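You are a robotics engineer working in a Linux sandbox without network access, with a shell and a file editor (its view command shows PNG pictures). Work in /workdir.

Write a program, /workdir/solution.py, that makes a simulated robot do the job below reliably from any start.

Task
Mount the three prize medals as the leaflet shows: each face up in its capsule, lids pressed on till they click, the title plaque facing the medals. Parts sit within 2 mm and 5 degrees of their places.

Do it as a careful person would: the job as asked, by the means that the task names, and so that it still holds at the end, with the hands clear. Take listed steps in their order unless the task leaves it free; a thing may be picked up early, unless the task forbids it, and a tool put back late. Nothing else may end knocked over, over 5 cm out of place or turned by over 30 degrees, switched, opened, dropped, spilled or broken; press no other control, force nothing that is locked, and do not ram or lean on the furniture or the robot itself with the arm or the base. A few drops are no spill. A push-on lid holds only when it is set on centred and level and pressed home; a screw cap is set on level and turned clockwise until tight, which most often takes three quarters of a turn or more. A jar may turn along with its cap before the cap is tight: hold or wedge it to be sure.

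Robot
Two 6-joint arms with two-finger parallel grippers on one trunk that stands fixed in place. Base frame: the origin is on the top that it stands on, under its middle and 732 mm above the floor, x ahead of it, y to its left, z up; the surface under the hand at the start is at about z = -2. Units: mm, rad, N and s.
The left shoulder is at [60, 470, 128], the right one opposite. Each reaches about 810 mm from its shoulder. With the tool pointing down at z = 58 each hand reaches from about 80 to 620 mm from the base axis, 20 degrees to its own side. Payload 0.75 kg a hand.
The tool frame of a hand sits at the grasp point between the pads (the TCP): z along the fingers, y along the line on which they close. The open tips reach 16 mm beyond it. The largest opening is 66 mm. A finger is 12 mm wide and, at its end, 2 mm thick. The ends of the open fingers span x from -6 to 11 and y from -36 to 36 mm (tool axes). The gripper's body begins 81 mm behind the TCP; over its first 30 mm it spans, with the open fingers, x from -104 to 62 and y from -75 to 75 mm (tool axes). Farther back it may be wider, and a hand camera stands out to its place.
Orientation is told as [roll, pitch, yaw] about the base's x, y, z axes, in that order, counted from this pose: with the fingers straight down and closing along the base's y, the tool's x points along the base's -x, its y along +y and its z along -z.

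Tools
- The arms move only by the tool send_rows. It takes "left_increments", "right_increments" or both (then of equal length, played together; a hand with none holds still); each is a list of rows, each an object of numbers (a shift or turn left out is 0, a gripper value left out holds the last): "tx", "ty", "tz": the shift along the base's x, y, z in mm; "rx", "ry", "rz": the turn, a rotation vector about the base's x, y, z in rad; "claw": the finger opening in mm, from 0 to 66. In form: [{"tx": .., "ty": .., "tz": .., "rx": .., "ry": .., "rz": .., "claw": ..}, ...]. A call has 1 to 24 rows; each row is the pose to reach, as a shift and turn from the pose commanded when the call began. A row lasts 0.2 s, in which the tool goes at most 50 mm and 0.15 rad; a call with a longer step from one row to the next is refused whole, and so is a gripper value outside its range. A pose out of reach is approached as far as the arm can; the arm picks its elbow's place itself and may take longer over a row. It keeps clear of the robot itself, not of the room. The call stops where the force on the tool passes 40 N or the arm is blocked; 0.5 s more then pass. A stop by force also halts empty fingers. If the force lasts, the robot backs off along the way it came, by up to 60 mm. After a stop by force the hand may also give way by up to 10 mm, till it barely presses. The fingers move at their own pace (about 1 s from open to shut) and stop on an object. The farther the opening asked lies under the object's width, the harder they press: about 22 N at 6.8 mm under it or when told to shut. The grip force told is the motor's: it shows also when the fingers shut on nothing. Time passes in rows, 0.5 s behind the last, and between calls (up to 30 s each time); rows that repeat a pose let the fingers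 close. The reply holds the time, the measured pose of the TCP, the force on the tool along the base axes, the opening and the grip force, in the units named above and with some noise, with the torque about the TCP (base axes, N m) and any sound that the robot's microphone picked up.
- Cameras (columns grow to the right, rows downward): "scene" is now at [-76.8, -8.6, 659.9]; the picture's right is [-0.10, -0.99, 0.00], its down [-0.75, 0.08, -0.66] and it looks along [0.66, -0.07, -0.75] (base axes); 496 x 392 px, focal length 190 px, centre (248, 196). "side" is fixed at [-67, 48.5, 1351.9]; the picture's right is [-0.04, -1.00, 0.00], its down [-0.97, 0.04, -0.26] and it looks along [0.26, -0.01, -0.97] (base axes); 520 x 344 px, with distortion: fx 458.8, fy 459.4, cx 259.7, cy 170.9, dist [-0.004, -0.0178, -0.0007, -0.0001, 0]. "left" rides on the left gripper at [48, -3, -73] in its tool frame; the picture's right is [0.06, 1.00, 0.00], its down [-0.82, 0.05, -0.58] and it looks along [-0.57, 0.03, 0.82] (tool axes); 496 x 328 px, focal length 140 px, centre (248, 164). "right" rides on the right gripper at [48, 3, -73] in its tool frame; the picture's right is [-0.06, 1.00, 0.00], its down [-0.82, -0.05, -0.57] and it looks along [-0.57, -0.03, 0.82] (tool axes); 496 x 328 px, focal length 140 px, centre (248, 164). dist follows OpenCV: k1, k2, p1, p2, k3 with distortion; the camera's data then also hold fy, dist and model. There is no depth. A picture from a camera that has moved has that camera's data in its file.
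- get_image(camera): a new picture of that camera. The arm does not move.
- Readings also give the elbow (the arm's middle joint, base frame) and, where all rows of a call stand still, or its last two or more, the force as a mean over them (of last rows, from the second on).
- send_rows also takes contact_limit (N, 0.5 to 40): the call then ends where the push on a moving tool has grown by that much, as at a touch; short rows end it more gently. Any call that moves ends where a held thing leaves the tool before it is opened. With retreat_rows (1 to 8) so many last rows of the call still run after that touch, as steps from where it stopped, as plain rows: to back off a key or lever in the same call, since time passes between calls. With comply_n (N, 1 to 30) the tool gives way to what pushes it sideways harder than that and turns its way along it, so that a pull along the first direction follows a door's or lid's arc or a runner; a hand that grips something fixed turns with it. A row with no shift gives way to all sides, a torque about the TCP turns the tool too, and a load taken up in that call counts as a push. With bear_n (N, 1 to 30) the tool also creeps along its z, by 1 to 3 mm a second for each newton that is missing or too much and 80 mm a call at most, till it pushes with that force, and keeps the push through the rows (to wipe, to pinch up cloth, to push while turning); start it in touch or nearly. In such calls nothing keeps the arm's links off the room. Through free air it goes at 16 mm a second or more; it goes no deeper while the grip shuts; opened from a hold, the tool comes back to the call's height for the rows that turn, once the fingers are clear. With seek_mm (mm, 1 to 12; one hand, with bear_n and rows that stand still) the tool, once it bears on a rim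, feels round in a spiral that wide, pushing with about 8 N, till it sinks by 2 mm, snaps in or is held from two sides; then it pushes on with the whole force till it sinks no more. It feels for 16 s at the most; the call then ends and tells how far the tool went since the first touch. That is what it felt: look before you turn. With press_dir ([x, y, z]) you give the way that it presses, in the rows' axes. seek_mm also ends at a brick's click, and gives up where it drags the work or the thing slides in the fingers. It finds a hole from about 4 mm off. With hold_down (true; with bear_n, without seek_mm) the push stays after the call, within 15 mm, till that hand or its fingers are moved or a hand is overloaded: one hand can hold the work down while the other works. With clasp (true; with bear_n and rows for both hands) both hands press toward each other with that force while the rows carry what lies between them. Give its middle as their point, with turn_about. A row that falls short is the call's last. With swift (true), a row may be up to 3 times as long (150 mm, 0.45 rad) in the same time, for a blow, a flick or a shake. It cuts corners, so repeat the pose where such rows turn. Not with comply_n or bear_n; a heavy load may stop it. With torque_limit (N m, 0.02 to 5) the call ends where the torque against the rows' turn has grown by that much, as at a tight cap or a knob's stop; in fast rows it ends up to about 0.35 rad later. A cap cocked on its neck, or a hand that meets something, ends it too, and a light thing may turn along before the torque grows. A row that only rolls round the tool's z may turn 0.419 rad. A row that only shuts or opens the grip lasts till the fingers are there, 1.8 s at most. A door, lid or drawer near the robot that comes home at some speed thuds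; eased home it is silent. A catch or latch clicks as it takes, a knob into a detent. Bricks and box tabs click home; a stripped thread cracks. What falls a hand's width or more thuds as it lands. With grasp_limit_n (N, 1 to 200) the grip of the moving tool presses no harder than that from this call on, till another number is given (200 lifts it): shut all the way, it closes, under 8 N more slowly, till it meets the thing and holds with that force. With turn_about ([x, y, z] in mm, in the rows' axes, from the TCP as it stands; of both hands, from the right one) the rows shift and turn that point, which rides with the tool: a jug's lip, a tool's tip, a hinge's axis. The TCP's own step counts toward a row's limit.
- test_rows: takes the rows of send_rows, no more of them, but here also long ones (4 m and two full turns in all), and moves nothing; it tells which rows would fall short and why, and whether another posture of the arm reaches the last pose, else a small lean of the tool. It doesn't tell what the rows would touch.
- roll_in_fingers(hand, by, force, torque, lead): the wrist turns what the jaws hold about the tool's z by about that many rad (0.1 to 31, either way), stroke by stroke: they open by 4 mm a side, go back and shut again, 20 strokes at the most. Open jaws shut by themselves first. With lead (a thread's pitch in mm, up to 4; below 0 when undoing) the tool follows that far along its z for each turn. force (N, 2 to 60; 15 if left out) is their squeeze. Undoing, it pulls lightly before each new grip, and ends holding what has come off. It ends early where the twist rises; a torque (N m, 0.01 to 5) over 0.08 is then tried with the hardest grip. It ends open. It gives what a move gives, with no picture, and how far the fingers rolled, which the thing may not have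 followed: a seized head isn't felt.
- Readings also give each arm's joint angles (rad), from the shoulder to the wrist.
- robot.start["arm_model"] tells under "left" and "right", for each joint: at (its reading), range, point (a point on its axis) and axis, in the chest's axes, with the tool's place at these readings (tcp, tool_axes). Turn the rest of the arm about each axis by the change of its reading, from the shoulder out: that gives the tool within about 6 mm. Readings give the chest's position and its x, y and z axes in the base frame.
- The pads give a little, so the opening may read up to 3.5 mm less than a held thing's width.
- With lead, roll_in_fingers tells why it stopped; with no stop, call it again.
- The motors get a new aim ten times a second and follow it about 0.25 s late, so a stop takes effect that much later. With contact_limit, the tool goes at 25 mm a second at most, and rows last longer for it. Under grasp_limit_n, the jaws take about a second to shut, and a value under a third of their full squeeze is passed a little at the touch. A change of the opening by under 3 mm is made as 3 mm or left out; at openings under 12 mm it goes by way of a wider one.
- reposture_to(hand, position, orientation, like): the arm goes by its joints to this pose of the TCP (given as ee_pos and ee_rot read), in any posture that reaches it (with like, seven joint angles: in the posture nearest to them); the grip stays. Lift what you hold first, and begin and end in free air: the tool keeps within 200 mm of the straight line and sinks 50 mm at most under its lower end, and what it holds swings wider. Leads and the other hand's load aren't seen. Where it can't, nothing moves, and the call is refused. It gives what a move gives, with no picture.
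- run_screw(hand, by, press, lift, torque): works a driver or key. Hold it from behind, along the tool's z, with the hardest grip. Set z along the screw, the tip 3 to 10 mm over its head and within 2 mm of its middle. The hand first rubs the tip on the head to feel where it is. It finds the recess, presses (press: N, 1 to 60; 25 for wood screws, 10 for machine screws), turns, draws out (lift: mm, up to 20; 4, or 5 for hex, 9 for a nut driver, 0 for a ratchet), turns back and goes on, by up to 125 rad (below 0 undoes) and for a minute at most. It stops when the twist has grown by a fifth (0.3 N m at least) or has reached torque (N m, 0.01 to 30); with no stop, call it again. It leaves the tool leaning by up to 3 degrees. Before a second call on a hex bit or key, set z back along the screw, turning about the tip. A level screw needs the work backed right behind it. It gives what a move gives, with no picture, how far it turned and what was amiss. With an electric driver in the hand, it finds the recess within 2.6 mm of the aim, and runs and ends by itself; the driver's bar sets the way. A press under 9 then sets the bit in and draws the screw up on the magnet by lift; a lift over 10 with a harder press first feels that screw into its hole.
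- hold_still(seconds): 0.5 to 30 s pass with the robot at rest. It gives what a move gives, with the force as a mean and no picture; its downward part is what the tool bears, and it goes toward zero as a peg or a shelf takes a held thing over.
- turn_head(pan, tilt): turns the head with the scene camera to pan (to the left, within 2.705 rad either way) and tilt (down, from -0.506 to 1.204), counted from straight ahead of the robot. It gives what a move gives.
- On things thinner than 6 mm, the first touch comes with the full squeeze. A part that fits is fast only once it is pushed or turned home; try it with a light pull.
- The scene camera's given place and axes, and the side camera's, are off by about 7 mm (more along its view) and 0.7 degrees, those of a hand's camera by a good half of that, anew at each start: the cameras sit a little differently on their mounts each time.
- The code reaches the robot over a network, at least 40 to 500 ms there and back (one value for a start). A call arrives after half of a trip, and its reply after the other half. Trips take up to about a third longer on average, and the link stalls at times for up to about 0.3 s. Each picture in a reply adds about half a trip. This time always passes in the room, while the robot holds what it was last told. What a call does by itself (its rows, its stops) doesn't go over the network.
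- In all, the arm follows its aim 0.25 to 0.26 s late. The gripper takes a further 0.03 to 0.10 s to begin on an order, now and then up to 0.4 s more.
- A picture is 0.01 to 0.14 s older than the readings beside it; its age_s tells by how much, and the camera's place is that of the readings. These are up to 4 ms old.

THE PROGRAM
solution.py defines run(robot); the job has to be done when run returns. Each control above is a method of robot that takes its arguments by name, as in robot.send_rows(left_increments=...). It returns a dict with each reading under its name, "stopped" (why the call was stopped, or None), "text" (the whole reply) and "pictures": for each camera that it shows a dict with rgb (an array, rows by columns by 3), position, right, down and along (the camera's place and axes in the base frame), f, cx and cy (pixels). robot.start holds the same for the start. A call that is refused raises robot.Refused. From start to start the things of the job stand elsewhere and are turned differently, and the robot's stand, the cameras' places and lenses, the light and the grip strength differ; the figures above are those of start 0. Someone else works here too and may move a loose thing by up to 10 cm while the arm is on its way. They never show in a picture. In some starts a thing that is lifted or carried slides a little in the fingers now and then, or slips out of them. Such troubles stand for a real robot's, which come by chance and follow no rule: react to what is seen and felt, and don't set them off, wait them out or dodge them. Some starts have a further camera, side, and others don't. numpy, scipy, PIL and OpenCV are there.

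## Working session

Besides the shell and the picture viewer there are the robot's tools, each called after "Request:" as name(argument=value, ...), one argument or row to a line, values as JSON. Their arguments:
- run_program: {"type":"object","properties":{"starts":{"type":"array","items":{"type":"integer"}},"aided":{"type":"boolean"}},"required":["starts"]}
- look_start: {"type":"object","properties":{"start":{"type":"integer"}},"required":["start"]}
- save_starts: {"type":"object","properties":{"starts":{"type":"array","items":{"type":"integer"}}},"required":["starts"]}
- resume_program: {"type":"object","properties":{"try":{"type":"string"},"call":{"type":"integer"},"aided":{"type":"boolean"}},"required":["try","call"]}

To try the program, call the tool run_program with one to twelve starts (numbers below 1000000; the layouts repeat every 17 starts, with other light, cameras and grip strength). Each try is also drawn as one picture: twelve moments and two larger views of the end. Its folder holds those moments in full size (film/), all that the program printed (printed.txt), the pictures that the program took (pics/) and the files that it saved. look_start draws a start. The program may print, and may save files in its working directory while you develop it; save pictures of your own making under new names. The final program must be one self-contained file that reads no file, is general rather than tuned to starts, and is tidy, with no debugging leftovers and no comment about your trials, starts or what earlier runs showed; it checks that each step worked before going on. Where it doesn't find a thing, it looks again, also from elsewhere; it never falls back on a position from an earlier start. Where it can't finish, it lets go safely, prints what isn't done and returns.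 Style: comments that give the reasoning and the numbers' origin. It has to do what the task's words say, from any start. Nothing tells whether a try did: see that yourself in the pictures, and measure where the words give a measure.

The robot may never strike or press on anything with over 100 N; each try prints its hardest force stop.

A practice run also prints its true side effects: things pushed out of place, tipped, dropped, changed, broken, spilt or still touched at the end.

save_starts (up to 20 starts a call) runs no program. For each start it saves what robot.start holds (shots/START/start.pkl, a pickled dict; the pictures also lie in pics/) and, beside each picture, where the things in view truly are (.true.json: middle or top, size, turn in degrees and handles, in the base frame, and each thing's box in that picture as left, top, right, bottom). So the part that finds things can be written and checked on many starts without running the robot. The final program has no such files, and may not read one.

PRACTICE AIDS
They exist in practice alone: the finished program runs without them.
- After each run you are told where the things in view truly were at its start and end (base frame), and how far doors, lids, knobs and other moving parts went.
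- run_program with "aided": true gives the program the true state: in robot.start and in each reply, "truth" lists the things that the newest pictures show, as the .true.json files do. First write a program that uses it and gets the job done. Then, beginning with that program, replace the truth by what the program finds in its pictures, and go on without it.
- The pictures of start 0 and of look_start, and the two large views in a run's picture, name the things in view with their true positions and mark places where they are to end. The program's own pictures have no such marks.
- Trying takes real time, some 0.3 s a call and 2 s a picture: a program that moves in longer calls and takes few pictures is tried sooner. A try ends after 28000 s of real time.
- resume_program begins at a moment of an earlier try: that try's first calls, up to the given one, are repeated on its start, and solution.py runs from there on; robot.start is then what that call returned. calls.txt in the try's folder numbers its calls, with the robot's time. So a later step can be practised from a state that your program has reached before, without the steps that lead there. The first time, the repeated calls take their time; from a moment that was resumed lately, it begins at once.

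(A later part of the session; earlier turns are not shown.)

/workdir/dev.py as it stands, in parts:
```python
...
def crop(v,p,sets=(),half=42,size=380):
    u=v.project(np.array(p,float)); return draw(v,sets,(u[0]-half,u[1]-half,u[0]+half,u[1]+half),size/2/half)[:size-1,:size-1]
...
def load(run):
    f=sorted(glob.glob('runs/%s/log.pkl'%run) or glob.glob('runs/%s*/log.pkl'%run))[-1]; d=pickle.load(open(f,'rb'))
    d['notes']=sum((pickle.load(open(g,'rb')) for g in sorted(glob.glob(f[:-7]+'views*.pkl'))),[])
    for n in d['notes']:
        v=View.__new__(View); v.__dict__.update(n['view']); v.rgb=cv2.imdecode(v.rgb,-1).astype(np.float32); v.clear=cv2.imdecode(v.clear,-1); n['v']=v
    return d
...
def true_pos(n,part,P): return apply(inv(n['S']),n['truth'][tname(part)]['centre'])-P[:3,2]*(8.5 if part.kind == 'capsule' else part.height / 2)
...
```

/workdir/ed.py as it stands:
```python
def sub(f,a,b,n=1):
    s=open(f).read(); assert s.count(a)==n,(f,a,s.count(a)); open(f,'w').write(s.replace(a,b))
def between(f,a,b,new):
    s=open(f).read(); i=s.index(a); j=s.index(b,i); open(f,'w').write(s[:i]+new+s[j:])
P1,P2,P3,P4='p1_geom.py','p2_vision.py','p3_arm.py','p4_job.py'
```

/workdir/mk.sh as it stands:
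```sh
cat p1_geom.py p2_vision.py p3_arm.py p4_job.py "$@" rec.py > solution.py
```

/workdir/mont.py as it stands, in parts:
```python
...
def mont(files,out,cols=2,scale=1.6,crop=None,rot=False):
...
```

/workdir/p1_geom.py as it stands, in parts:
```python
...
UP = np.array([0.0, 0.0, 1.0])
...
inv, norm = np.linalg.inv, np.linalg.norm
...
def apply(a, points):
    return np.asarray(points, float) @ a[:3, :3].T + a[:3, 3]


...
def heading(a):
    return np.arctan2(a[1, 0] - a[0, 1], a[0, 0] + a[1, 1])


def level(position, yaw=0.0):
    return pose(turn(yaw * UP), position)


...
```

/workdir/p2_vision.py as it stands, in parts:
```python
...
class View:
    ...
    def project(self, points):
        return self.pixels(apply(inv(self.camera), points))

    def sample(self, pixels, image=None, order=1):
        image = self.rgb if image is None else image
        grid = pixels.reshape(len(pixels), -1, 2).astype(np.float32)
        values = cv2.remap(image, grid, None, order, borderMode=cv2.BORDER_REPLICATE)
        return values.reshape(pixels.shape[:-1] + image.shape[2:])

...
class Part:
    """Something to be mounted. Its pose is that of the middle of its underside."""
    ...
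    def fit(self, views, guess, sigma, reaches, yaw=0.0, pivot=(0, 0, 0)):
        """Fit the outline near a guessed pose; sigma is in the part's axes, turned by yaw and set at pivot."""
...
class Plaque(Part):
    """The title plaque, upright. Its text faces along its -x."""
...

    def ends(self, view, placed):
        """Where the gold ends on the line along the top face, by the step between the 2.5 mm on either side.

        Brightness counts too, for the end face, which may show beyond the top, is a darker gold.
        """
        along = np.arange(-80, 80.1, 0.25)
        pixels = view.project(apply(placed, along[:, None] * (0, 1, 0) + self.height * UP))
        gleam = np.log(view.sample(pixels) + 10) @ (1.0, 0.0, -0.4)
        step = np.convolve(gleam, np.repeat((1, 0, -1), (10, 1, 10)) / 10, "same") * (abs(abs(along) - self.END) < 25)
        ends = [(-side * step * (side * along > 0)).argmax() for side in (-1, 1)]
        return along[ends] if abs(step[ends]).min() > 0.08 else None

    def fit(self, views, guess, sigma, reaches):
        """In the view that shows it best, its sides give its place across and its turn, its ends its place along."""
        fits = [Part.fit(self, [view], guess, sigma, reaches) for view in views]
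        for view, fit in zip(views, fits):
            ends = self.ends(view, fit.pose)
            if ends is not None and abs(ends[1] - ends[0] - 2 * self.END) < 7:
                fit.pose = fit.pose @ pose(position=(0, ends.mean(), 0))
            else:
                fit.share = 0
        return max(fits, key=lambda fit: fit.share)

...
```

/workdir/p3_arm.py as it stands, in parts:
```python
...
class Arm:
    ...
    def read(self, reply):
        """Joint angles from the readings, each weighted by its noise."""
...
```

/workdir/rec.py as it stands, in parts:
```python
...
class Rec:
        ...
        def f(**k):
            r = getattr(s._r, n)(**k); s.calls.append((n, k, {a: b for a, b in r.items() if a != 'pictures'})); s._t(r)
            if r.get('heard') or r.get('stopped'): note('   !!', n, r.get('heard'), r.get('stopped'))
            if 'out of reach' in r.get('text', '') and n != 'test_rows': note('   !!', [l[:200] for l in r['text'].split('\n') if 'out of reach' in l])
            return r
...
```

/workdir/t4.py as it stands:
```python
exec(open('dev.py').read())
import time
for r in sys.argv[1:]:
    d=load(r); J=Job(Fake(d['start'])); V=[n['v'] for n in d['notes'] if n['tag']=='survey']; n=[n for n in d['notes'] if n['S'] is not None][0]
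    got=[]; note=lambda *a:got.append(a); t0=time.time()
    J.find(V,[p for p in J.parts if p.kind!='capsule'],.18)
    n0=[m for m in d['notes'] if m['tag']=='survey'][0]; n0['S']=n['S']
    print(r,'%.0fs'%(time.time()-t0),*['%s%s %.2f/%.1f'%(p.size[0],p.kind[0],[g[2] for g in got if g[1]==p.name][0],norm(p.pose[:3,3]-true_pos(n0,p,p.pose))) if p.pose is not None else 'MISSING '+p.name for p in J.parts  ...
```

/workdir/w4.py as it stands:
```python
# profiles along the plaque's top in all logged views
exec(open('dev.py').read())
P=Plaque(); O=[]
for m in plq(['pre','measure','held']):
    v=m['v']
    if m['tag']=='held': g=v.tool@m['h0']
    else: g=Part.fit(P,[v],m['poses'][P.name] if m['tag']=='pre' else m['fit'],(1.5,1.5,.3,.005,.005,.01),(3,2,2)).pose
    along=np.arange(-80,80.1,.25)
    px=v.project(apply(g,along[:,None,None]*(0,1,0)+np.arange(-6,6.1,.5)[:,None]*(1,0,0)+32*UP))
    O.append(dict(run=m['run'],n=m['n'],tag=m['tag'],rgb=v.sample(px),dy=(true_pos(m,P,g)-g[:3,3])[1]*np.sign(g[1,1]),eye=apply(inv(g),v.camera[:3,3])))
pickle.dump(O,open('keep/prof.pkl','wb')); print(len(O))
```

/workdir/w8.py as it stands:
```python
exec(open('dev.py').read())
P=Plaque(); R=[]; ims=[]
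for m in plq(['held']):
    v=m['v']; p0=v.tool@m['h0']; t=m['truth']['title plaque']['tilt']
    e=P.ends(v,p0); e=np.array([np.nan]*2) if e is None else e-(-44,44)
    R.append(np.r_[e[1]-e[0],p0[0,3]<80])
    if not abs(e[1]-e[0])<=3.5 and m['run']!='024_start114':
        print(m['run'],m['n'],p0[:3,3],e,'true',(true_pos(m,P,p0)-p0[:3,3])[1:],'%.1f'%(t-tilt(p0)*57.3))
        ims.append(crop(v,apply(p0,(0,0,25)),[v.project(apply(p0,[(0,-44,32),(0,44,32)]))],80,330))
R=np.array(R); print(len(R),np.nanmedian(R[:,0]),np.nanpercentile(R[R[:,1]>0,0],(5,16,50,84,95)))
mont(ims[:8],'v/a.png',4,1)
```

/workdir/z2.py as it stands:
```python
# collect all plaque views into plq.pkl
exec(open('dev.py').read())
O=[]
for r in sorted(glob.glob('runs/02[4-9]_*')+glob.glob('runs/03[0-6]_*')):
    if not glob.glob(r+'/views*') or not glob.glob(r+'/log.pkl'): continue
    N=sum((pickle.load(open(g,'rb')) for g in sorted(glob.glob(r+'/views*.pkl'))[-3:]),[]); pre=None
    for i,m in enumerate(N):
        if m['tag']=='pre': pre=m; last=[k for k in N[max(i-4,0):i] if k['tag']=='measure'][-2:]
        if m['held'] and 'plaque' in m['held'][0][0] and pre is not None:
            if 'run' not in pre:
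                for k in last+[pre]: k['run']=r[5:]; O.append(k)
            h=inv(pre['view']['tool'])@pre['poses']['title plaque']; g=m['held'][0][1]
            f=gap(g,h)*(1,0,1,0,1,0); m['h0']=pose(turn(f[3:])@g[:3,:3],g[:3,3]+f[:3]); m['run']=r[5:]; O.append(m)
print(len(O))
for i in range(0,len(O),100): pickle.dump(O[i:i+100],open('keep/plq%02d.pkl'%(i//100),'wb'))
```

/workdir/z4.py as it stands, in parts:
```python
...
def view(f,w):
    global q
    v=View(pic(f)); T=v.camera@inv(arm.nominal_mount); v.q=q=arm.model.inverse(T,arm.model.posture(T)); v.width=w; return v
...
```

```bash
cd /workdir && grep -h "TROUBLE" runs/037_*/notes.txt | sed -E 's/^[0-9]+ //' | sort | uniq -c; grep -c sunk runs/037_*/notes.txt | tr '\n' ' '; grep -c "askew True" runs/037_*/notes.txt | cut -d: -f2| tr '\n' ' '; grep -v "free fit" runs/037_start209/notes.txt | cut -c1-170 | head -50
```

```text
      3 TROUBLE title plaque Trouble('it does not show between the fingers')
     36 TROUBLE title plaque Trouble('it has to be set down and taken anew')
      8 TROUBLE title plaque Trouble('it is not where it was')
      3 TROUBLE title plaque Trouble('the arm stopped: stopped in row 5 (left hand): the held thing left the tool; the commanded pose is now the measured one')
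runs/037_start200/notes.txt:1 runs/037_start201/notes.txt:1 runs/037_start202/notes.txt:1 runs/037_start203/notes.txt:1 runs/037_start204/notes.txt:1 runs/037_start205/notes.txt:1 runs/037_start206/notes.txt:1 runs/037_start207/notes.txt:1 runs/037_start208/notes.txt:1 runs/037_start209/notes.txt:0 runs/037_start210/notes.txt:1 runs/037_start211/notes.txt:1 0 0 0 0 0 0 0 0 0 0 0 0 3 stand 0.88
13 left mount 0.93 [ 1.9  0.3 -2.1]
13   learnt 2 0.88
13 left [-0.1 -0.2  0.1  0.9  1.4  2.1] [-0.6  0.4  0. ] [[(164, 179), (36, 52)], [(84, 90), (35, 41)], [(87, 95), (22, 30)], [(108, 122), (23, 26)], [(0, 0), (35, 40)]]
24 right mount 0.84 [ 0.6  4.9 -1.7]
24   learnt 2 0.96
24 right [-0.2 -0.4  0.2  1.5  1.2 -1.2] [-1.5  0.1  0. ] [[(131, 134), (55, 56)], [(80, 86), (44, 44)], [(110, 111), (29, 33)], [(171, 193), (23, 23)], [(0, 0), (44, 44)
24 found large cup 0.39 1.00 at [-34.  217.7   0. ] t0.0 TRUE [-35.1 216.4  -0.1] t0
24 found medium medal 0.38 1.00 at [108.5  95.2   9. ] t0.0 TRUE [109.6  95.    8.9] t0 y0
24 found medium lid 0.37 0.95 at [ -24.9 -172.     0. ] t0.0 TRUE [ -24.1 -173.6   -0.1] t0
24 found medium cup 0.37 0.95 at [125.7 297.2   0. ] t0.0 TRUE [126.1 298.   -0.1] t0
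24 found small medal 0.37 0.99 at [110.2  -0.2   9. ] t0.0 TRUE [110.3  -0.    8.9] t0 y0
24 found large medal 0.36 0.95 at [109.4 -90.3   9. ] t0.0 TRUE [110.1 -90.    8.9] t0 y0
24 found small lid 0.36 0.94 at [  98.5 -248.3    0. ] t0.0 TRUE [ 101.7 -250.    -0.1] t0
24 found large lid 0.30 0.88 at [ -46.5 -274.9    3.2] t0.7 TRUE [ -45.4 -277.6   -0.1] t0
24 found small cup 0.30 0.86 at [-54.6 289.8   0. ] t0.0 TRUE [-56.9 289.5  -0.1] t0
24 found title plaque 0.28 0.83 at [131.5 213.9   0. ] t0.0 TRUE [131.9 214.9  -0.6] t0 y0
24 PLAN title plaque 2.11 left yaw -89.93 lean 0.25 direct True
27   measure 0.80 16 at [131.5 217.6  -0. ] t0.0 TRUE [131.9 214.9  -0.6] t0 y0 [(0, 2), (51, 51)]
30   measure 0 16 at [131.2 217.6   0. ] t0.0 TRUE [131.9 214.9  -0.6] t0 y0 [(0, 0), (34, 34)]
30 TROUBLE title plaque Trouble('it is not where it was')
33 found title plaque 0.28 0.95 at [131.1 217.2   0. ] t0.0 TRUE [131.9 214.9  -0.6] t0 y0
33 PLAN title plaque 3.12 left yaw -89.58 lean 0.25 direct True
35   measure 0.90 18 at [130.9 217.6   0. ] t0.0 TRUE [131.9 214.9  -0.6] t0 y0 [(0, 1), (50, 50)]
38   measure 0.90 18 at [131.  217.9   0. ] t0.0 TRUE [131.9 214.9  -0.6] t0 y0 [(0, 0), (34, 34)]
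40   pre [ 0.5  0.  -0. ] 0.75 err [-2.1  0.7 -1.6] miss [ -1.6  -0.   -4.7   1.5  -0.1 -10.3] trim [-0.9  1.6 -0.7  2.7  0.9 -7.4]
42 TROUBLE title plaque Trouble('it does not show between the fingers')
42 PLAN title plaque 4.11 left yaw -89.23 lean 0.25 direct True
45   measure 0 18 at [131.1 218.2   0. ] t0.0 TRUE [131.9 214.9  -0.6] t0 y0 [(0, 1), (50, 50)]
45 TROUBLE title plaque Trouble('it is not where it was')
47 found title plaque 0.26 1.00 at [131.  217.1   0. ] t0.0 TRUE [131.9 214.9  -0.6] t0 y0
47 PLAN title plaque 5.12 left yaw -89.73 lean 0.25 direct True
49   measure 0.70 14 at [131.  217.3   0. ] t0.0 TRUE [131.9 214.9  -0.6] t0 y0 [(0, 0), (50, 50)]
52   measure 0 13 at [131.6 217.3   0. ] t0.0 TRUE [131.9 214.9  -0.6] t0 y0 [(0, 0), (34, 34)]
52 TROUBLE title plaque Trouble('it is not where it was')
72 found title plaque 0.23 0.95 at [132.1 214.8   0. ] t0.0 TRUE [131.9 214.9  -0.6] t0 y0
72 PLAN title plaque 6.14 left yaw -90.30 lean 0.25 direct True
75   measure 0 15 at [131.7 217.1  -0. ] t0.0 TRUE [131.9 214.9  -0.6] t0 y0 [(0, 1), (49, 50)]
75 TROUBLE title plaque Trouble('it is not where it was')
94 found title plaque 0.20 1.00 at [131.8 214.7   0. ] t0.0 TRUE [131.9 214.9  -0.6] t0 y0
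94 PLAN title plaque 7.14 left yaw -89.74 lean 0.25 direct True
97   measure 0.90 18 at [131.3 216.7   0. ] t0.0 TRUE [131.9 214.9  -0.6] t0 y0 [(0, 1), (51, 51)]
100   measure 0 15 at [131.5 216.7   0. ] t0.0 TRUE [131.9 214.9  -0.6] t0 y0 [(0, 0), (33, 34)]
100 TROUBLE title plaque Trouble('it is not where it was')
146 found title plaque 0.14 0.90 at [131.3 216.5   0. ] t0.0 TRUE [131.9 214.9  -0.6] t0 y0
146 PLAN title plaque 8.14 left yaw -89.98 lean 0.25 direct True
148   measure 0 14 at [131.9 216.5   0. ] t0.0 TRUE [131.9 214.9  -0.6] t0 y0 [(0, 2), (50, 50)]
148 TROUBLE title plaque Trouble('it is not where it was')
193 found title plaque 0.20 0.60 at [133.  212.2   0. ] t0.0 TRUE [131.9 214.9  -0.6] t0 y0
193 PLAN title plaque 9.16 left yaw -92.19 lean 0.25 direct True
```

```bash
cd /workdir && cat > w9.py <<'E'
exec(open('dev.py').read())
d=load('037_start209'); P=Plaque(); ims=[]
for m in d['notes']:
    if m['n'] in(27,30,40) and m['tag'] in('pre','measure'):
        v=m['v']; g=level((131.2,215,0),heading(m['poses'][P.name])); f=Part.fit(P,[v],g,(1.5,1.5,.3,.005,.005,.01),(3,2,2)); print(m['n'],m['tag'],f.share,P.ends(v,f.pose),apply(inv(g),v.camera[:3,3]))
        print(v.sample(v.project(apply(f.pose,np.arange(39,56,1.)[:,None]*(0,1,0)+32*UP))).round().astype(int).T)
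        ims.append(crop(v,apply(g,(0,40,32)),[v.project(apply(f.pose,[(0,44,32),(0,44,0)]))],22,420))
mont(ims[:3],'v/a.png',3,1)
E
python3 w9.py
```

```text
27 measure 0.8 [-41.25  46.75] [ -2.86  65.63 147.39]
[[ 92  89  95  95  93  93 111 136  61  57  60  53  47  48  50  46  46]
 [ 59  57  62  63  62  61  72 107  57  59  62  60  60  62  61  60  58]
 [ 23  22  25  26  26  24  22  54  26  30  34  37  41  42  43  42  37]]
30 measure 0.85 [-41.    46.75] [  0.09  68.15 113.14]
[[ 77  77  77  80  83  83  83 189  57  61  63  59  58  50  44  46  46]
 [ 47  46  45  49  52  53  51 158  46  54  56  55  54  53  58  60  59]
 [ 16  15  13  14  17  17  12 101  16  29  30  28  28  29  39  40  40]]
40 pre 0.55 [-40.5   47.25] [-2.21 68.26 95.8 ]
[[ 73  74  73  71  69  70  73 154  48  54  55  53  54  53  48  41  45]
 [ 47  47  46  45  42  42  46 118  33  49  51  48  47  48  46  51  57]
 [ 17  16  17  15  15  15  14  60   1  22  23  20  21  23  22  33  39]]
```

View /workdir/v/a.png

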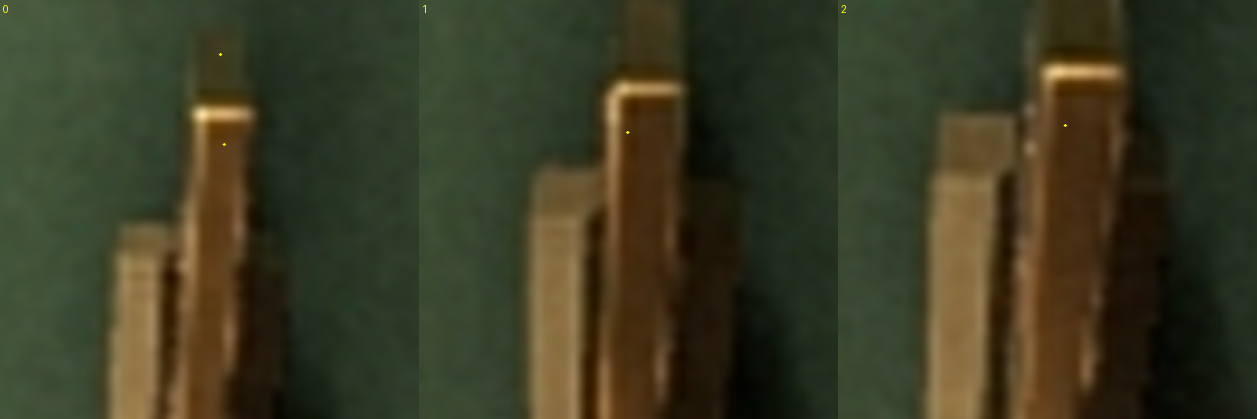

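```bash
cd /workdir && pkill -f t4.py; sed -i "s/03\[0-6\]_/03[0-7]_/" z2.py && cat >> w4.py <<'E'
for r in sorted(glob.glob('runs/037_*'))+['runs/036_start209']:
    for m in load(r[5:])['notes']:
        if m['tag']=='measure' and m['name']==P.name or m['tag']=='pre' and '037' in r:
            v=m['v']; g=Part.fit(P,[v],m['poses'][P.name] if m['tag']=='pre' else m['fit'],(1.5,1.5,.3,.005,.005,.01),(3,2,2)).pose
            px=v.project(apply(g,along[:,None,None]*(0,1,0)+np.arange(-6,6.1,.5)[:,None]*(1,0,0)+32*UP))
            O.append(dict(run=r[5:],n=m['n'],tag=m['tag'],rgb=v.sample(px),dy=(true_pos(m,P,g)-g[:3,3])[1]*np.sign(g[1,1]),eye=apply(inv(g),v.camera[:3,3])))
for o in O: o['rgb']=o['rgb'][:,9:16]
pickle.dump(O,open('keep/prof.pkl','wb')); print(len(O))
E
python3 w4.py; cat > w6.py <<'E'
exec(open('dev.py').read())
O=pickle.load(open('keep/prof.pkl','rb')); along=np.arange(-80,80.1,.25)
O=[o for o in O if o['run'] not in('024_start114',)]
def ends(o,sig,w,k,wide):
    step=np.convolve(np.log(np.maximum(o['rgb'][:,3-wide:4+wide].mean(1),0)+10)@sig,np.repeat((1,0,-1),(w,1,w))/w,'same')*-np.sign(along)
    eye=o['eye']; beyond=np.maximum((eye[1]-along)*np.sign(along),0)*np.sign(along)
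    step=(step+k*np.interp(along+beyond*32/eye[2],along,step))*(abs(abs(along)-44)<25)
    e=[(step*(s*along>0)).argmax() for s in(-1,1)]
    sec=[(step*(s*along>0)*(abs(along-along[i])>4)).max()/step[i] for s,i in zip((-1,1),e)]
    return np.r_[along[e]-(-44,44),step[e],sec]
for sig in((1,0,-.7),(1,0,-.4),(1,-.3,-.3),(1,-.5,-.3)):
  for w in(10,16):
    for k in(0,.6):
        R=np.array([ends(o,sig,w,k,0) for o in O]); L=R[:,1]-R[:,0]
        print(sig,w,k,'len',np.median(L),np.percentile(abs(L-np.median(L)),(68,95)),'n>3.5',(abs(L)>3.5).sum(),'minstep',np.percentile(R[:,2:4],1,axis=0),'second>.7',(R[:,4:]>.7).sum(0),'>.85',(R[:,4:]>.85).sum(0))
E
python3 w6.py
```

```text
538
707
(1, 0, -0.7) 10 0 len 0.0 [1.  1.9] n>3.5 10 minstep [0.21 0.39] second>.7 [19 22] >.85 [4 9]
(1, 0, -0.7) 10 0.6 len -0.25 [1.   1.75] n>3.5 10 minstep [0.34 0.47] second>.7 [19  7] >.85 [4 3]
(1, 0, -0.7) 16 0 len 0.0 [1. 2.] n>3.5 13 minstep [0.29 0.4 ] second>.7 [13 15] >.85 [3 8]
(1, 0, -0.7) 16 0.6 len -0.25 [1.   1.75] n>3.5 10 minstep [0.47 0.53] second>.7 [13  8] >.85 [3 1]
(1, 0, -0.4) 10 0 len 0.25 [0.75 2.15] n>3.5 16 minstep [0.16 0.32] second>.7 [ 1 28] >.85 [ 1 14]
(1, 0, -0.4) 10 0.6 len 0.0 [1.  2.4] n>3.5 22 minstep [0.26 0.42] second>.7 [ 1 24] >.85 [ 1 10]
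(1, 0, -0.4) 16 0 len 0.25 [0.75 2.  ] n>3.5 8 minstep [0.21 0.33] second>.7 [ 1 12] >.85 [1 5]
(1, 0, -0.4) 16 0.6 len 0.0 [0.75 1.75] n>3.5 7 minstep [0.33 0.42] second>.7 [ 1 20] >.85 [1 8]
(1, -0.3, -0.3) 10 0 len 0.25 [0.75 1.75] n>3.5 7 minstep [0.16 0.3 ] second>.7 [ 1 24] >.85 [1 7]
(1, -0.3, -0.3) 10 0.6 len 0.0 [0.75 1.75] n>3.5 8 minstep [0.26 0.38] second>.7 [ 1 19] >.85 [ 1 11]
(1, -0.3, -0.3) 16 0 len 0.25 [0.75 2.  ] n>3.5 11 minstep [0.2  0.32] second>.7 [ 2 13] >.85 [1 7]
(1, -0.3, -0.3) 16 0.6 len 0.0 [0.75 1.5 ] n>3.5 7 minstep [0.32 0.4 ] second>.7 [2 5] >.85 [1 1]
(1, -0.5, -0.3) 10 0 len 0.25 [1.   1.75] n>3.5 11 minstep [0.15 0.3 ] second>.7 [ 4 23] >.85 [ 1 13]
(1, -0.5, -0.3) 10 0.6 len 0.25 [1.   1.75] n>3.5 10 minstep [0.24 0.37] second>.7 [4 9] >.85 [1 4]
(1, -0.5, -0.3) 16 0 len 0.25 [0.75 1.75] n>3.5 11 minstep [0.2  0.33] second>.7 [ 3 24] >.85 [1 9]
(1, -0.5, -0.3) 16 0.6 len 0.0 [0.75 1.5 ] n>3.5 8 minstep [0.32 0.42] second>.7 [ 3 10] >.85 [1 1]
```

```bash
cd /workdir && cat > e.py <<'E'
from ed import *
between(P2,'    def ends(self, view, placed):','    def fit(self, views, guess, sigma, reaches):\n        """In the view that shows it best','''    def ends(self, view, placed):
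        """Where the gold ends on the line along the top face, by the step between the 4 mm on either side.

        Seen from beyond it, an end's darker face shows too, with a second step at its foot.
        """
        along, eye = np.arange(-80, 80.1, 0.25), apply(inv(placed), view.camera[:3, 3])
        pixels = view.project(apply(placed, along[:, None] * (0, 1, 0) + self.height * UP))
        gleam = np.log(view.sample(pixels) + 10) @ (1.0, -0.3, -0.3)
        step = np.convolve(gleam, np.repeat((-1, 0, 1), (16, 1, 16)) / 16, "same") * np.sign(along)
        feet = along + (eye[1] - along) * self.height / eye[2] * ((eye[1] - along) * along > 0)
        step = (step + 0.6 * np.interp(feet, along, step)) * (abs(abs(along) - self.END) < 25)
        ends = [(step * (side * along > 0)).argmax() for side in (-1, 1)]
        return along[ends] if step[ends].min() > 0.15 else None

''')
E
python3 e.py; python3 w8.py; python3 w9.py | grep -v "^ *\["; ./mk.sh
```

```text
024_start120 453 [63.22 -3.46 48.42] [ 5.  -1.5] true [0.64 0.14] -5.0
025_start127 423 [60.51 -4.87 46.22] [4.75 0.5 ] true [-0.2   0.35] -6.5
026_start147 455 [63.95 -1.68 45.9 ] [5.75 0.  ] true [-0.13 -4.4 ] -0.5
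032_start182 918 [63.23 -3.08 48.67] [6.75 0.25] true [-0.78 -5.17] -0.4
226 0.0 [-9.25 -2.5  -0.5   0.5   1.25]
27 measure 0.8 [-41.25  46.75] [ -2.86  65.63 147.39]
30 measure 0.85 [-41.    46.75] [  0.09  68.15 113.14]
40 pre 0.55 [-40.5  47. ] [-2.21 68.26 95.8 ]
```

Request:
run_program(
  starts=[202,208,209,212,213,214,215,216,217,218,219,226],
  aided=true,
)

```text
start 202: the program ran to its end; ended at 867 s after 520 calls; force stops 0; side effects: none; picture: runs/038_start202/film.png
truly, at the start (base frame, mm): small capsule cup middle [399.0, 243.0, 18.0], turned -88.0 degrees; bronze prize medal middle [351.0, -71.0, 25.0], turned -96.0 degrees; large capsule cup middle [280.0, 95.0, 22.0], turned 82.0 degrees; gold prize medal middle [341.0, -161.0, 25.0], turned -96.0 degrees; medium capsule cup middle [322.0, 176.0, 22.0], turned 71.0 degrees; silver prize medal middle [361.0, 23.0, 25.0], turned -96.0 degrees; title plaque middle [398.0, 140.0, 30.0], turned -96.0 degrees; small capsule lid middle [326.0, -251.0, 18.0], turned -71.0 degrees; large capsule lid middle [148.0, -344.0, 18.0], turned 175.0 degrees; medium capsule lid middle [324.0, -365.0, 18.0], turned 56.0 degrees; medal stand middle [242.0, -59.0, 27.0], turned -96.0 degrees; medal board middle [286.0, -64.0, 12.0], turned -96.0 degrees; medal leaflet middle [528.0, -125.0, 132.0], turned -95.0 degrees; sleeve heat sealer bar middle [597.0, 248.0, 96.0], turned to -0.0 degrees (shut 0.0, open 24.0); sleeve heat sealer middle [586.0, 250.0, 38.0], turned -96.0 degrees; library seal press lever middle [314.0, 512.0, 132.0], turned to -0.0 degrees (shut 0.0, open 26.0)
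truly, at the end (base frame, mm): small capsule cup middle [240.0, 18.0, 38.0], turned 150.0 degrees; bronze prize medal middle [239.0, 17.0, 44.0], turned -98.0 degrees; large capsule cup middle [231.0, -58.0, 38.0], turned 72.0 degrees; gold prize medal middle [231.0, -58.0, 44.0], turned -95.0 degrees; medium capsule cup middle [223.0, -136.0, 38.0], turned 10.0 degrees; silver prize medal middle [223.0, -137.0, 44.0], turned -96.0 degrees; title plaque middle [280.0, -63.0, 46.0], turned -96.0 degrees; small capsule lid middle [240.0, 18.0, 45.0], turned -41.0 degrees; large capsule lid middle [231.0, -58.0, 45.0], turned -170.0 degrees; medium capsule lid middle [223.0, -136.0, 45.0], turned 75.0 degrees; library seal press lever middle [314.0, 512.0, 132.0], turned to -0.0 degrees (shut 0.0, open 26.0); library seal press seal die middle [341.0, 509.0, 58.0], slid to -0.0 (shut 0.0, open 16.0); postage printer print key middle [495.0, -455.0, 130.0], slid to -0.0 (shut 0.0, open 3.0); library seal press middle [341.0, 509.0, 50.0], turned -96.0 degrees; numbering press knob middle [207.0, -634.0, 75.0], turned to -0.0 degrees (shut 0.0, open 18.0); postage printer middle [508.0, -456.0, 62.0], turned -96.0 degrees
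truly, parts that move: sleeve heat sealer bar turns from 0 (shut) to 24 (open) degrees: -0 at the start, -0 to -0 on the way, -0 at the end; library seal press lever turns from 0 (shut) to 26 (open) degrees: -0 at the start, -0 to -0 on the way, -0 at the end; library seal press seal die slides from 0 (shut) to 16 (open) mm: -0 at the start, -0 to -0 on the way, -0 at the end; postage printer print key slides from 0 (shut) to 3 (open) mm: -0 at the start, -0 to -0 on the way, -0 at the end; numbering press knob turns from 0 (shut) to 18 (open) degrees: -0 at the start, -0 to -0 on the way, -0 at the end; hole punch lever turns from 0 (shut) to 20 (open) degrees: -0 at the start, -0 to -0 on the way, -0 at the end; desk right top drawer slides from 0 (shut) to 360 (open) mm: 30.3 at the start, 30.3 to 30.3 on the way, 30.3 at the end
All three medals and the plaque are mounted.

start 208: the program ran to its end; ended at 772 s after 433 calls; force stops 0; side effects: none; picture: runs/038_start208/film.png
truly, at the start (base frame, mm): small capsule cup middle [447.0, 216.0, 21.0], turned -8.0 degrees; bronze prize medal middle [383.0, -4.0, 24.0], turned -91.0 degrees; large capsule cup middle [300.0, 188.0, 21.0], turned 31.0 degrees; gold prize medal middle [381.0, -94.0, 24.0], turned -91.0 degrees; medium capsule cup middle [328.0, 267.0, 21.0], turned -106.0 degrees; silver prize medal middle [386.0, 91.0, 24.0], turned -91.0 degrees; title plaque middle [412.0, 210.0, 28.0], turned -91.0 degrees; small capsule lid middle [405.0, -198.0, 17.0], turned 82.0 degrees; large capsule lid middle [265.0, -308.0, 17.0], turned -89.0 degrees; medium capsule lid middle [173.0, -177.0, 11.0], turned -148.0 degrees; medal stand middle [273.0, -2.0, 25.0], turned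 -91.0 degrees; medal board middle [318.0, -3.0, 10.0], turned -91.0 degrees; medal leaflet middle [586.0, -49.0, 131.0], turned -95.0 degrees; library seal press lever middle [297.0, 573.0, 131.0], turned to -0.0 degrees (shut 0.0, open 26.0); sleeve heat sealer bar middle [601.0, 335.0, 95.0], turned to -0.0 degrees (shut 0.0, open 24.0); picture postcard middle [727.0, -78.0, 307.0], turned -91.0 degrees
truly, at the end (base frame, mm): small capsule cup middle [264.0, 75.0, 37.0], turned -94.0 degrees; bronze prize medal middle [264.0, 76.0, 42.0], turned -92.0 degrees; large capsule cup middle [262.0, -1.0, 37.0], turned 12.0 degrees; gold prize medal middle [262.0, 0.0, 42.0], turned -94.0 degrees; medium capsule cup middle [260.0, -79.0, 37.0], turned -126.0 degrees; silver prize medal middle [260.0, -78.0, 42.0], turned -94.0 degrees; title plaque middle [312.0, -2.0, 44.0], turned -91.0 degrees; small capsule lid middle [264.0, 75.0, 43.0], turned 96.0 degrees; large capsule lid middle [262.0, -1.0, 43.0], turned -61.0 degrees; medium capsule lid middle [260.0, -79.0, 43.0], turned 175.0 degrees; library seal press lever middle [297.0, 573.0, 131.0], turned to -0.0 degrees (shut 0.0, open 26.0); numbering press knob middle [288.0, -577.0, 73.0], turned to -0.0 degrees (shut 0.0, open 18.0); library seal press seal die middle [324.0, 572.0, 57.0], slid to -0.0 (shut 0.0, open 16.0); library seal press middle [324.0, 572.0, 48.0], turned -91.0 degrees; numbering press middle [292.0, -577.0, 41.0], turned -91.0 degrees; postage printer print key middle [560.0, -374.0, 128.0], slid to -0.0 (shut 0.0, open 3.0)
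truly, parts that move: library seal press lever turns from 0 (shut) to 26 (open) degrees: -0 at the start, -0 to -0 on the way, -0 at the end; sleeve heat sealer bar turns from 0 (shut) to 24 (open) degrees: -0 at the start, -0 to -0 on the way, -0 at the end; library seal press seal die slides from 0 (shut) to 16 (open) mm: -0 at the start, -0 to -0 on the way, -0 at the end; numbering press knob turns from 0 (shut) to 18 (open) degrees: -0 at the start, -0 to -0 on the way, -0 at the end; postage printer print key slides from 0 (shut) to 3 (open) mm: -0 at the start, -0 to -0 on the way, -0 at the end; desk right top drawer slides from 0 (shut) to 360 (open) mm: 0 at the start, 0 to 0 on the way, 0 at the end
All three medals and the plaque are mounted.

start 209: the program ran to its end; ended at 688 s after 471 calls; force stops 0; side effects: none; picture: runs/038_start209/film.png
truly, at the start (base frame, mm): small capsule cup middle [232.0, 197.0, 20.0], turned 96.0 degrees; bronze prize medal middle [400.0, -92.0, 23.0], turned -90.0 degrees; large capsule cup middle [254.0, 124.0, 20.0], turned -170.0 degrees; gold prize medal middle [400.0, -182.0, 23.0], turned -90.0 degrees; medium capsule cup middle [415.0, 206.0, 20.0], turned -2.0 degrees; silver prize medal middle [399.0, 3.0, 23.0], turned -90.0 degrees; title plaque middle [421.0, 123.0, 27.0], turned -90.0 degrees; small capsule lid middle [392.0, -342.0, 16.0], turned -51.0 degrees; large capsule lid middle [245.0, -370.0, 16.0], turned 61.0 degrees; medium capsule lid middle [266.0, -266.0, 16.0], turned -90.0 degrees; medal stand middle [290.0, -93.0, 24.0], turned -90.0 degrees; medal board middle [335.0, -93.0, 9.0], turned -90.0 degrees; medal leaflet middle [596.0, -158.0, 130.0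], turned -88.0 degrees; library seal press lever middle [294.0, 482.0, 130.0], turned to -0.0 degrees (shut 0.0, open 26.0); sleeve heat sealer bar middle [606.0, 254.0, 93.0], turned to -0.0 degrees (shut 0.0, open 24.0); sleeve heat sealer middle [595.0, 254.0, 35.0], turned -90.0 degrees
truly, at the end (base frame, mm): small capsule cup middle [278.0, -17.0, 36.0], turned 90.0 degrees; bronze prize medal middle [277.0, -18.0, 41.0], turned -90.0 degrees; large capsule cup middle [278.0, -94.0, 36.0], turned -180.0 degrees; gold prize medal middle [278.0, -95.0, 41.0], turned -90.0 degrees; medium capsule cup middle [280.0, -171.0, 36.0], turned -65.0 degrees; silver prize medal middle [280.0, -172.0, 41.0], turned -89.0 degrees; title plaque middle [328.0, -92.0, 43.0], turned -89.0 degrees; small capsule lid middle [278.0, -17.0, 42.0], turned -7.0 degrees; large capsule lid middle [278.0, -94.0, 42.0], turned 93.0 degrees; medium capsule lid middle [280.0, -171.0, 42.0], turned -78.0 degrees; library seal press lever middle [294.0, 482.0, 130.0], turned to -0.0 degrees (shut 0.0, open 26.0); library seal press seal die middle [321.0, 482.0, 56.0], slid to -0.0 (shut 0.0, open 16.0); library seal press middle [321.0, 482.0, 47.0], turned -90.0 degrees; numbering press knob middle [324.0, -668.0, 72.0], turned to -0.0 degrees (shut 0.0, open 18.0); coin counting bank zero key middle [531.0, 539.0, 77.0], slid to -0.0 (shut 0.0, open 3.0); postage printer print key middle [589.0, -456.0, 127.0], slid to -0.0 (shut 0.0, open 3.0)
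truly, parts that move: library seal press lever turns from 0 (shut) to 26 (open) degrees: -0 at the start, -0 to -0 on the way, -0 at the end; sleeve heat sealer bar turns from 0 (shut) to 24 (open) degrees: -0 at the start, -0 to -0 on the way, -0 at the end; library seal press seal die slides from 0 (shut) to 16 (open) mm: -0 at the start, -0 to -0 on the way, -0 at the end; hole punch lever turns from 0 (shut) to 20 (open) degrees: -0 at the start, -0 to -0 on the way, -0 at the end; numbering press knob turns from 0 (shut) to 18 (open) degrees: -0 at the start, -0 to -0 on the way, -0 at the end; coin counting bank zero key slides from 0 (shut) to 3 (open) mm: -0 at the start, -0 to -0 on the way, -0 at the end; postage printer print key slides from 0 (shut) to 3 (open) mm: -0 at the start, -0 to -0 on the way, -0 at the end; desk right top drawer slides from 0 (shut) to 360 (open) mm: 0 at the start, 0 to 0 on the way, 0 at the end
All three medals and the plaque are mounted.

start 212: the program ran to its end; ended at 615 s after 407 calls; force stops 0; side effects: none; picture: runs/038_start212/film.png
truly, at the start (base frame, mm): small capsule cup middle [299.0, 266.0, 21.0], turned -138.0 degrees; bronze prize medal middle [396.0, -46.0, 24.0], turned -97.0 degrees; large capsule cup middle [384.0, 256.0, 21.0], turned 108.0 degrees; gold prize medal middle [385.0, -136.0, 24.0], turned -97.0 degrees; medium capsule cup middle [221.0, 254.0, 14.0], turned -160.0 degrees; silver prize medal middle [407.0, 48.0, 24.0], turned -97.0 degrees; title plaque middle [444.0, 164.0, 28.0], turned -97.0 degrees; small capsule lid middle [369.0, -269.0, 17.0], turned 97.0 degrees; large capsule lid middle [206.0, -357.0, 11.0], turned 15.0 degrees; medium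 capsule lid middle [254.0, -215.0, 17.0], turned -55.0 degrees; medal stand middle [287.0, -33.0, 25.0], turned -97.0 degrees; medal board middle [331.0, -39.0, 10.0], turned -97.0 degrees; library seal press lever middle [363.0, 537.0, 131.0], turned to -0.0 degrees (shut 0.0, open 26.0); medal leaflet middle [591.0, -79.0, 131.0], turned -92.0 degrees; library seal press seal die middle [390.0, 533.0, 57.0], slid to -0.0 (shut 0.0, open 16.0); library seal press middle [390.0, 533.0, 48.0], turned -97.0 degrees
truly, at the end (base frame, mm): small capsule cup middle [285.0, 43.0, 37.0], turned -162.0 degrees; bronze prize medal middle [285.0, 44.0, 42.0], turned -97.0 degrees; large capsule cup middle [276.0, -32.0, 37.0], turned 79.0 degrees; gold prize medal middle [275.0, -32.0, 42.0], turned -96.0 degrees; medium capsule cup middle [268.0, -110.0, 37.0], turned 131.0 degrees; silver prize medal middle [267.0, -110.0, 42.0], turned -95.0 degrees; title plaque middle [325.0, -38.0, 44.0], turned -97.0 degrees; small capsule lid middle [285.0, 43.0, 44.0], turned 129.0 degrees; large capsule lid middle [276.0, -32.0, 44.0], turned 71.0 degrees; medium capsule lid middle [268.0, -110.0, 44.0], turned -46.0 degrees; library seal press lever middle [363.0, 537.0, 131.0], turned to -0.0 degrees (shut 0.0, open 26.0); library seal press seal die middle [390.0, 533.0, 57.0], slid to -0.0 (shut 0.0, open 16.0); numbering press knob middle [249.0, -608.0, 73.0], turned to -0.0 degrees (shut 0.0, open 18.0); library seal press middle [390.0, 533.0, 48.0], turned -97.0 degrees; postage printer print key middle [538.0, -431.0, 129.0], slid to -0.0 (shut 0.0, open 3.0); numbering press middle [253.0, -608.0, 41.0], turned -97.0 degrees
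truly, parts that move: library seal press lever turns from 0 (shut) to 26 (open) degrees: -0 at the start, -0 to -0 on the way, -0 at the end; library seal press seal die slides from 0 (shut) to 16 (open) mm: -0 at the start, -0 to -0 on the way, -0 at the end; numbering press knob turns from 0 (shut) to 18 (open) degrees: -0 at the start, -0 to -0 on the way, -0 at the end; postage printer print key slides from 0 (shut) to 3 (open) mm: -0 at the start, -0 to -0 on the way, -0 at the end; sleeve heat sealer bar turns from 0 (shut) to 24 (open) degrees: -0 at the start, -0 to -0 on the way, -0 at the end; hole punch lever turns from 0 (shut) to 20 (open) degrees: -0 at the start, -0 to -0 on the way, -0 at the end; desk right top drawer slides from 0 (shut) to 360 (open) mm: 0 at the start, 0 to 0 on the way, 0 at the end
All three medals and the plaque are mounted.

start 213: the program ran to its end; ended at 850 s after 544 calls; force stops 0; side effects: none; picture: runs/038_start213/film.png
truly, at the start (base frame, mm): small capsule cup middle [183.0, 197.0, 14.0], turned 136.0 degrees; bronze prize medal middle [348.0, -84.0, 17.0], turned -89.0 degrees; large capsule cup middle [232.0, 111.0, 14.0], turned 7.0 degrees; gold prize medal middle [350.0, -174.0, 17.0], turned -89.0 degrees; medium capsule cup middle [283.0, 196.0, 14.0], turned 112.0 degrees; silver prize medal middle [347.0, 11.0, 17.0], turned -89.0 degrees; title plaque middle [368.0, 132.0, 21.0], turned -89.0 degrees; small capsule lid middle [356.0, -247.0, 10.0], turned 125.0 degrees; large capsule lid middle [210.0, -414.0, 4.0], turned 170.0 degrees; medium capsule lid middle [296.0, -374.0, 10.0], turned -173.0 degrees; postage printer print key middle [540.0, -446.0, 121.0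], slid to -0.0 (shut 0.0, open 3.0); postage printer middle [553.0, -445.0, 54.0], turned -89.0 degrees; numbering press knob middle [278.0, -660.0, 66.0], turned to -0.0 degrees (shut 0.0, open 18.0); sleeve heat sealer bar middle [552.0, 265.0, 88.0], turned to -0.0 degrees (shut 0.0, open 24.0); numbering press middle [281.0, -660.0, 34.0], turned -89.0 degrees; sleeve heat sealer middle [541.0, 265.0, 29.0], turned -89.0 degrees
truly, at the end (base frame, mm): small capsule cup middle [227.0, -10.0, 30.0], turned 134.0 degrees; bronze prize medal middle [227.0, -10.0, 35.0], turned -89.0 degrees; large capsule cup middle [228.0, -86.0, 30.0], turned -6.0 degrees; gold prize medal middle [229.0, -86.0, 35.0], turned -88.0 degrees; medium capsule cup middle [229.0, -164.0, 30.0], turned 51.0 degrees; silver prize medal middle [229.0, -164.0, 35.0], turned -87.0 degrees; title plaque middle [277.0, -84.0, 37.0], turned -89.0 degrees; small capsule lid middle [227.0, -10.0, 36.0], turned 156.0 degrees; large capsule lid middle [228.0, -86.0, 36.0], turned -129.0 degrees; medium capsule lid middle [229.0, -164.0, 36.0], turned -138.0 degrees; library seal press lever middle [241.0, 478.0, 124.0], turned to -0.0 degrees (shut 0.0, open 26.0); library seal press seal die middle [267.0, 484.0, 50.0], slid to -0.0 (shut 0.0, open 16.0); library seal press middle [267.0, 484.0, 41.0], turned -77.0 degrees; postage printer print key middle [540.0, -446.0, 121.0], slid to -0.0 (shut 0.0, open 3.0); numbering press knob middle [278.0, -660.0, 66.0], turned to -0.0 degrees (shut 0.0, open 18.0); hole punch lever middle [240.0, 680.0, 66.0], turned to -0.0 degrees (shut 0.0, open 20.0)
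truly, parts that move: postage printer print key slides from 0 (shut) to 3 (open) mm: -0 at the start, -0 to -0 on the way, -0 at the end; numbering press knob turns from 0 (shut) to 18 (open) degrees: -0 at the start, -0 to -0 on the way, -0 at the end; sleeve heat sealer bar turns from 0 (shut) to 24 (open) degrees: -0 at the start, -0 to -0 on the way, -0 at the end; library seal press lever turns from 0 (shut) to 26 (open) degrees: -0 at the start, -0 to -0 on the way, -0 at the end; library seal press seal die slides from 0 (shut) to 16 (open) mm: -0 at the start, -0 to -0 on the way, -0 at the end; hole punch lever turns from 0 (shut) to 20 (open) degrees: -0 at the start, -0 to -0 on the way, -0 at the end; coin counting bank zero key slides from 0 (shut) to 3 (open) mm: -0 at the start, -0 to -0 on the way, -0 at the end; desk right top drawer slides from 0 (shut) to 360 (open) mm: 50.6 at the start, 50.6 to 50.6 on the way, 50.6 at the end
All three medals and the plaque are mounted.

start 214: the program ran to its end; ended at 724 s after 464 calls; force stops 0; side effects: none; picture: runs/038_start214/film.png
truly, at the start (base frame, mm): small capsule cup middle [249.0, 387.0, 22.0], turned 82.0 degrees; bronze prize medal middle [372.0, 84.0, 25.0], turned -88.0 degrees; large capsule cup middle [211.0, 243.0, 22.0], turned 112.0 degrees; gold prize medal middle [376.0, -6.0, 25.0], turned -88.0 degrees; medium capsule cup middle [322.0, 411.0, 15.0], turned -175.0 degrees; silver prize medal middle [369.0, 179.0, 25.0], turned -88.0 degrees; title plaque middle [387.0, 300.0, 29.0], turned -88.0 degrees; small capsule lid middle [367.0, -105.0, 18.0], turned -51.0 degrees; large capsule lid middle [242.0, -220.0, 18.0], turned -170.0 degrees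; medium capsule lid middle [185.0, -103.0, 16.0], turned 69.0 degrees; numbering press knob middle [315.0, -493.0, 74.0], turned to -0.0 degrees (shut 0.0, open 18.0); numbering press middle [319.0, -493.0, 42.0], turned -88.0 degrees; postcard bundle middle [617.0, -497.0, 54.0], turned -107.0 degrees; postcard bundle middle [606.0, -487.0, 32.0], turned -81.0 degrees; postage printer print key middle [573.0, -273.0, 130.0], slid to -0.0 (shut 0.0, open 3.0); postcard bundle middle [611.0, -492.0, 10.0], turned -98.0 degrees
truly, at the end (base frame, mm): small capsule cup middle [248.0, 156.0, 38.0], turned 47.0 degrees; bronze prize medal middle [248.0, 157.0, 43.0], turned -87.0 degrees; large capsule cup middle [252.0, 79.0, 38.0], turned 105.0 degrees; gold prize medal middle [252.0, 80.0, 43.0], turned -90.0 degrees; medium capsule cup middle [255.0, 1.0, 38.0], turned 92.0 degrees; silver prize medal middle [254.0, 1.0, 43.0], turned -88.0 degrees; title plaque middle [301.0, 81.0, 45.0], turned -88.0 degrees; small capsule lid middle [248.0, 156.0, 45.0], turned -1.0 degrees; large capsule lid middle [252.0, 79.0, 45.0], turned -155.0 degrees; medium capsule lid middle [255.0, 1.0, 45.0], turned -11.0 degrees; numbering press knob middle [315.0, -493.0, 74.0], turned to -0.0 degrees (shut 0.0, open 18.0); numbering press middle [319.0, -493.0, 42.0], turned -88.0 degrees; library seal press lever middle [249.0, 655.0, 132.0], turned to -0.0 degrees (shut 0.0, open 26.0); library seal press seal die middle [276.0, 656.0, 58.0], slid to -0.0 (shut 0.0, open 16.0); sleeve heat sealer bar middle [568.0, 437.0, 96.0], turned to -0.0 degrees (shut 0.0, open 24.0); library seal press middle [276.0, 656.0, 49.0], turned -88.0 degrees
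truly, parts that move: numbering press knob turns from 0 (shut) to 18 (open) degrees: -0 at the start, -0 to -0 on the way, -0 at the end; postage printer print key slides from 0 (shut) to 3 (open) mm: -0 at the start, -0 to -0 on the way, -0 at the end; library seal press lever turns from 0 (shut) to 26 (open) degrees: -0 at the start, -0 to -0 on the way, -0 at the end; library seal press seal die slides from 0 (shut) to 16 (open) mm: -0 at the start, -0 to -0 on the way, -0 at the end; sleeve heat sealer bar turns from 0 (shut) to 24 (open) degrees: -0 at the start, -0 to -0 on the way, -0 at the end; desk right top drawer slides from 0 (shut) to 360 (open) mm: 0 at the start, 0 to 0 on the way, 0 at the end
All three medals and the plaque are mounted.

start 215: the program ran to its end; ended at 635 s after 414 calls; force stops 0; side effects: none; picture: runs/038_start215/film.png
truly, at the start (base frame, mm): small capsule cup middle [223.0, 310.0, 21.0], turned 29.0 degrees; bronze prize medal middle [376.0, -9.0, 24.0], turned -96.0 degrees; large capsule cup middle [269.0, 226.0, 21.0], turned -37.0 degrees; gold prize medal middle [367.0, -98.0, 24.0], turned -96.0 degrees; medium capsule cup middle [381.0, 292.0, 21.0], turned 25.0 degrees; silver prize medal middle [385.0, 86.0, 24.0], turned -96.0 degrees; title plaque middle [420.0, 203.0, 28.0], turned -96.0 degrees; small capsule lid middle [360.0, -231.0, 17.0], turned 71.0 degrees; large capsule lid middle [141.0, -258.0, 11.0], turned -126.0 degrees; medium capsule lid middle [224.0, -167.0, 17.0], turned -96.0 degrees; medal stand middle [266.0, 2.0, 25.0], turned -96.0 degrees; medal board middle [311.0, -2.0, 10.0], turned -96.0 degrees; medal leaflet middle [550.0, -55.0, 131.0],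 turned -96.0 degrees; library seal press lever middle [332.0, 574.0, 131.0], turned to -0.0 degrees (shut 0.0, open 26.0); library seal press seal die middle [359.0, 571.0, 57.0], slid to -0.0 (shut 0.0, open 16.0); sleeve heat sealer bar middle [618.0, 314.0, 95.0], turned to -0.0 degrees (shut 0.0, open 24.0)
truly, at the end (base frame, mm): small capsule cup middle [263.0, 79.0, 37.0], turned 17.0 degrees; bronze prize medal middle [263.0, 78.0, 42.0], turned -94.0 degrees; large capsule cup middle [255.0, 3.0, 37.0], turned -55.0 degrees; gold prize medal middle [255.0, 2.0, 42.0], turned -96.0 degrees; medium capsule cup middle [248.0, -74.0, 37.0], turned -15.0 degrees; silver prize medal middle [247.0, -74.0, 42.0], turned -98.0 degrees; title plaque middle [305.0, -1.0, 44.0], turned -96.0 degrees; small capsule lid middle [263.0, 79.0, 43.0], turned 103.0 degrees; large capsule lid middle [255.0, 3.0, 43.0], turned -170.0 degrees; medium capsule lid middle [248.0, -74.0, 43.0], turned -92.0 degrees; library seal press lever middle [332.0, 574.0, 131.0], turned to -0.0 degrees (shut 0.0, open 26.0); numbering press knob middle [239.0, -573.0, 73.0], turned to -0.0 degrees (shut 0.0, open 18.0); library seal press seal die middle [359.0, 571.0, 57.0], slid to -0.0 (shut 0.0, open 16.0); postage printer print key middle [525.0, -390.0, 128.0], slid to -0.0 (shut 0.0, open 3.0); numbering press middle [243.0, -573.0, 41.0], turned -96.0 degrees; library seal press middle [359.0, 571.0, 48.0], turned -96.0 degrees
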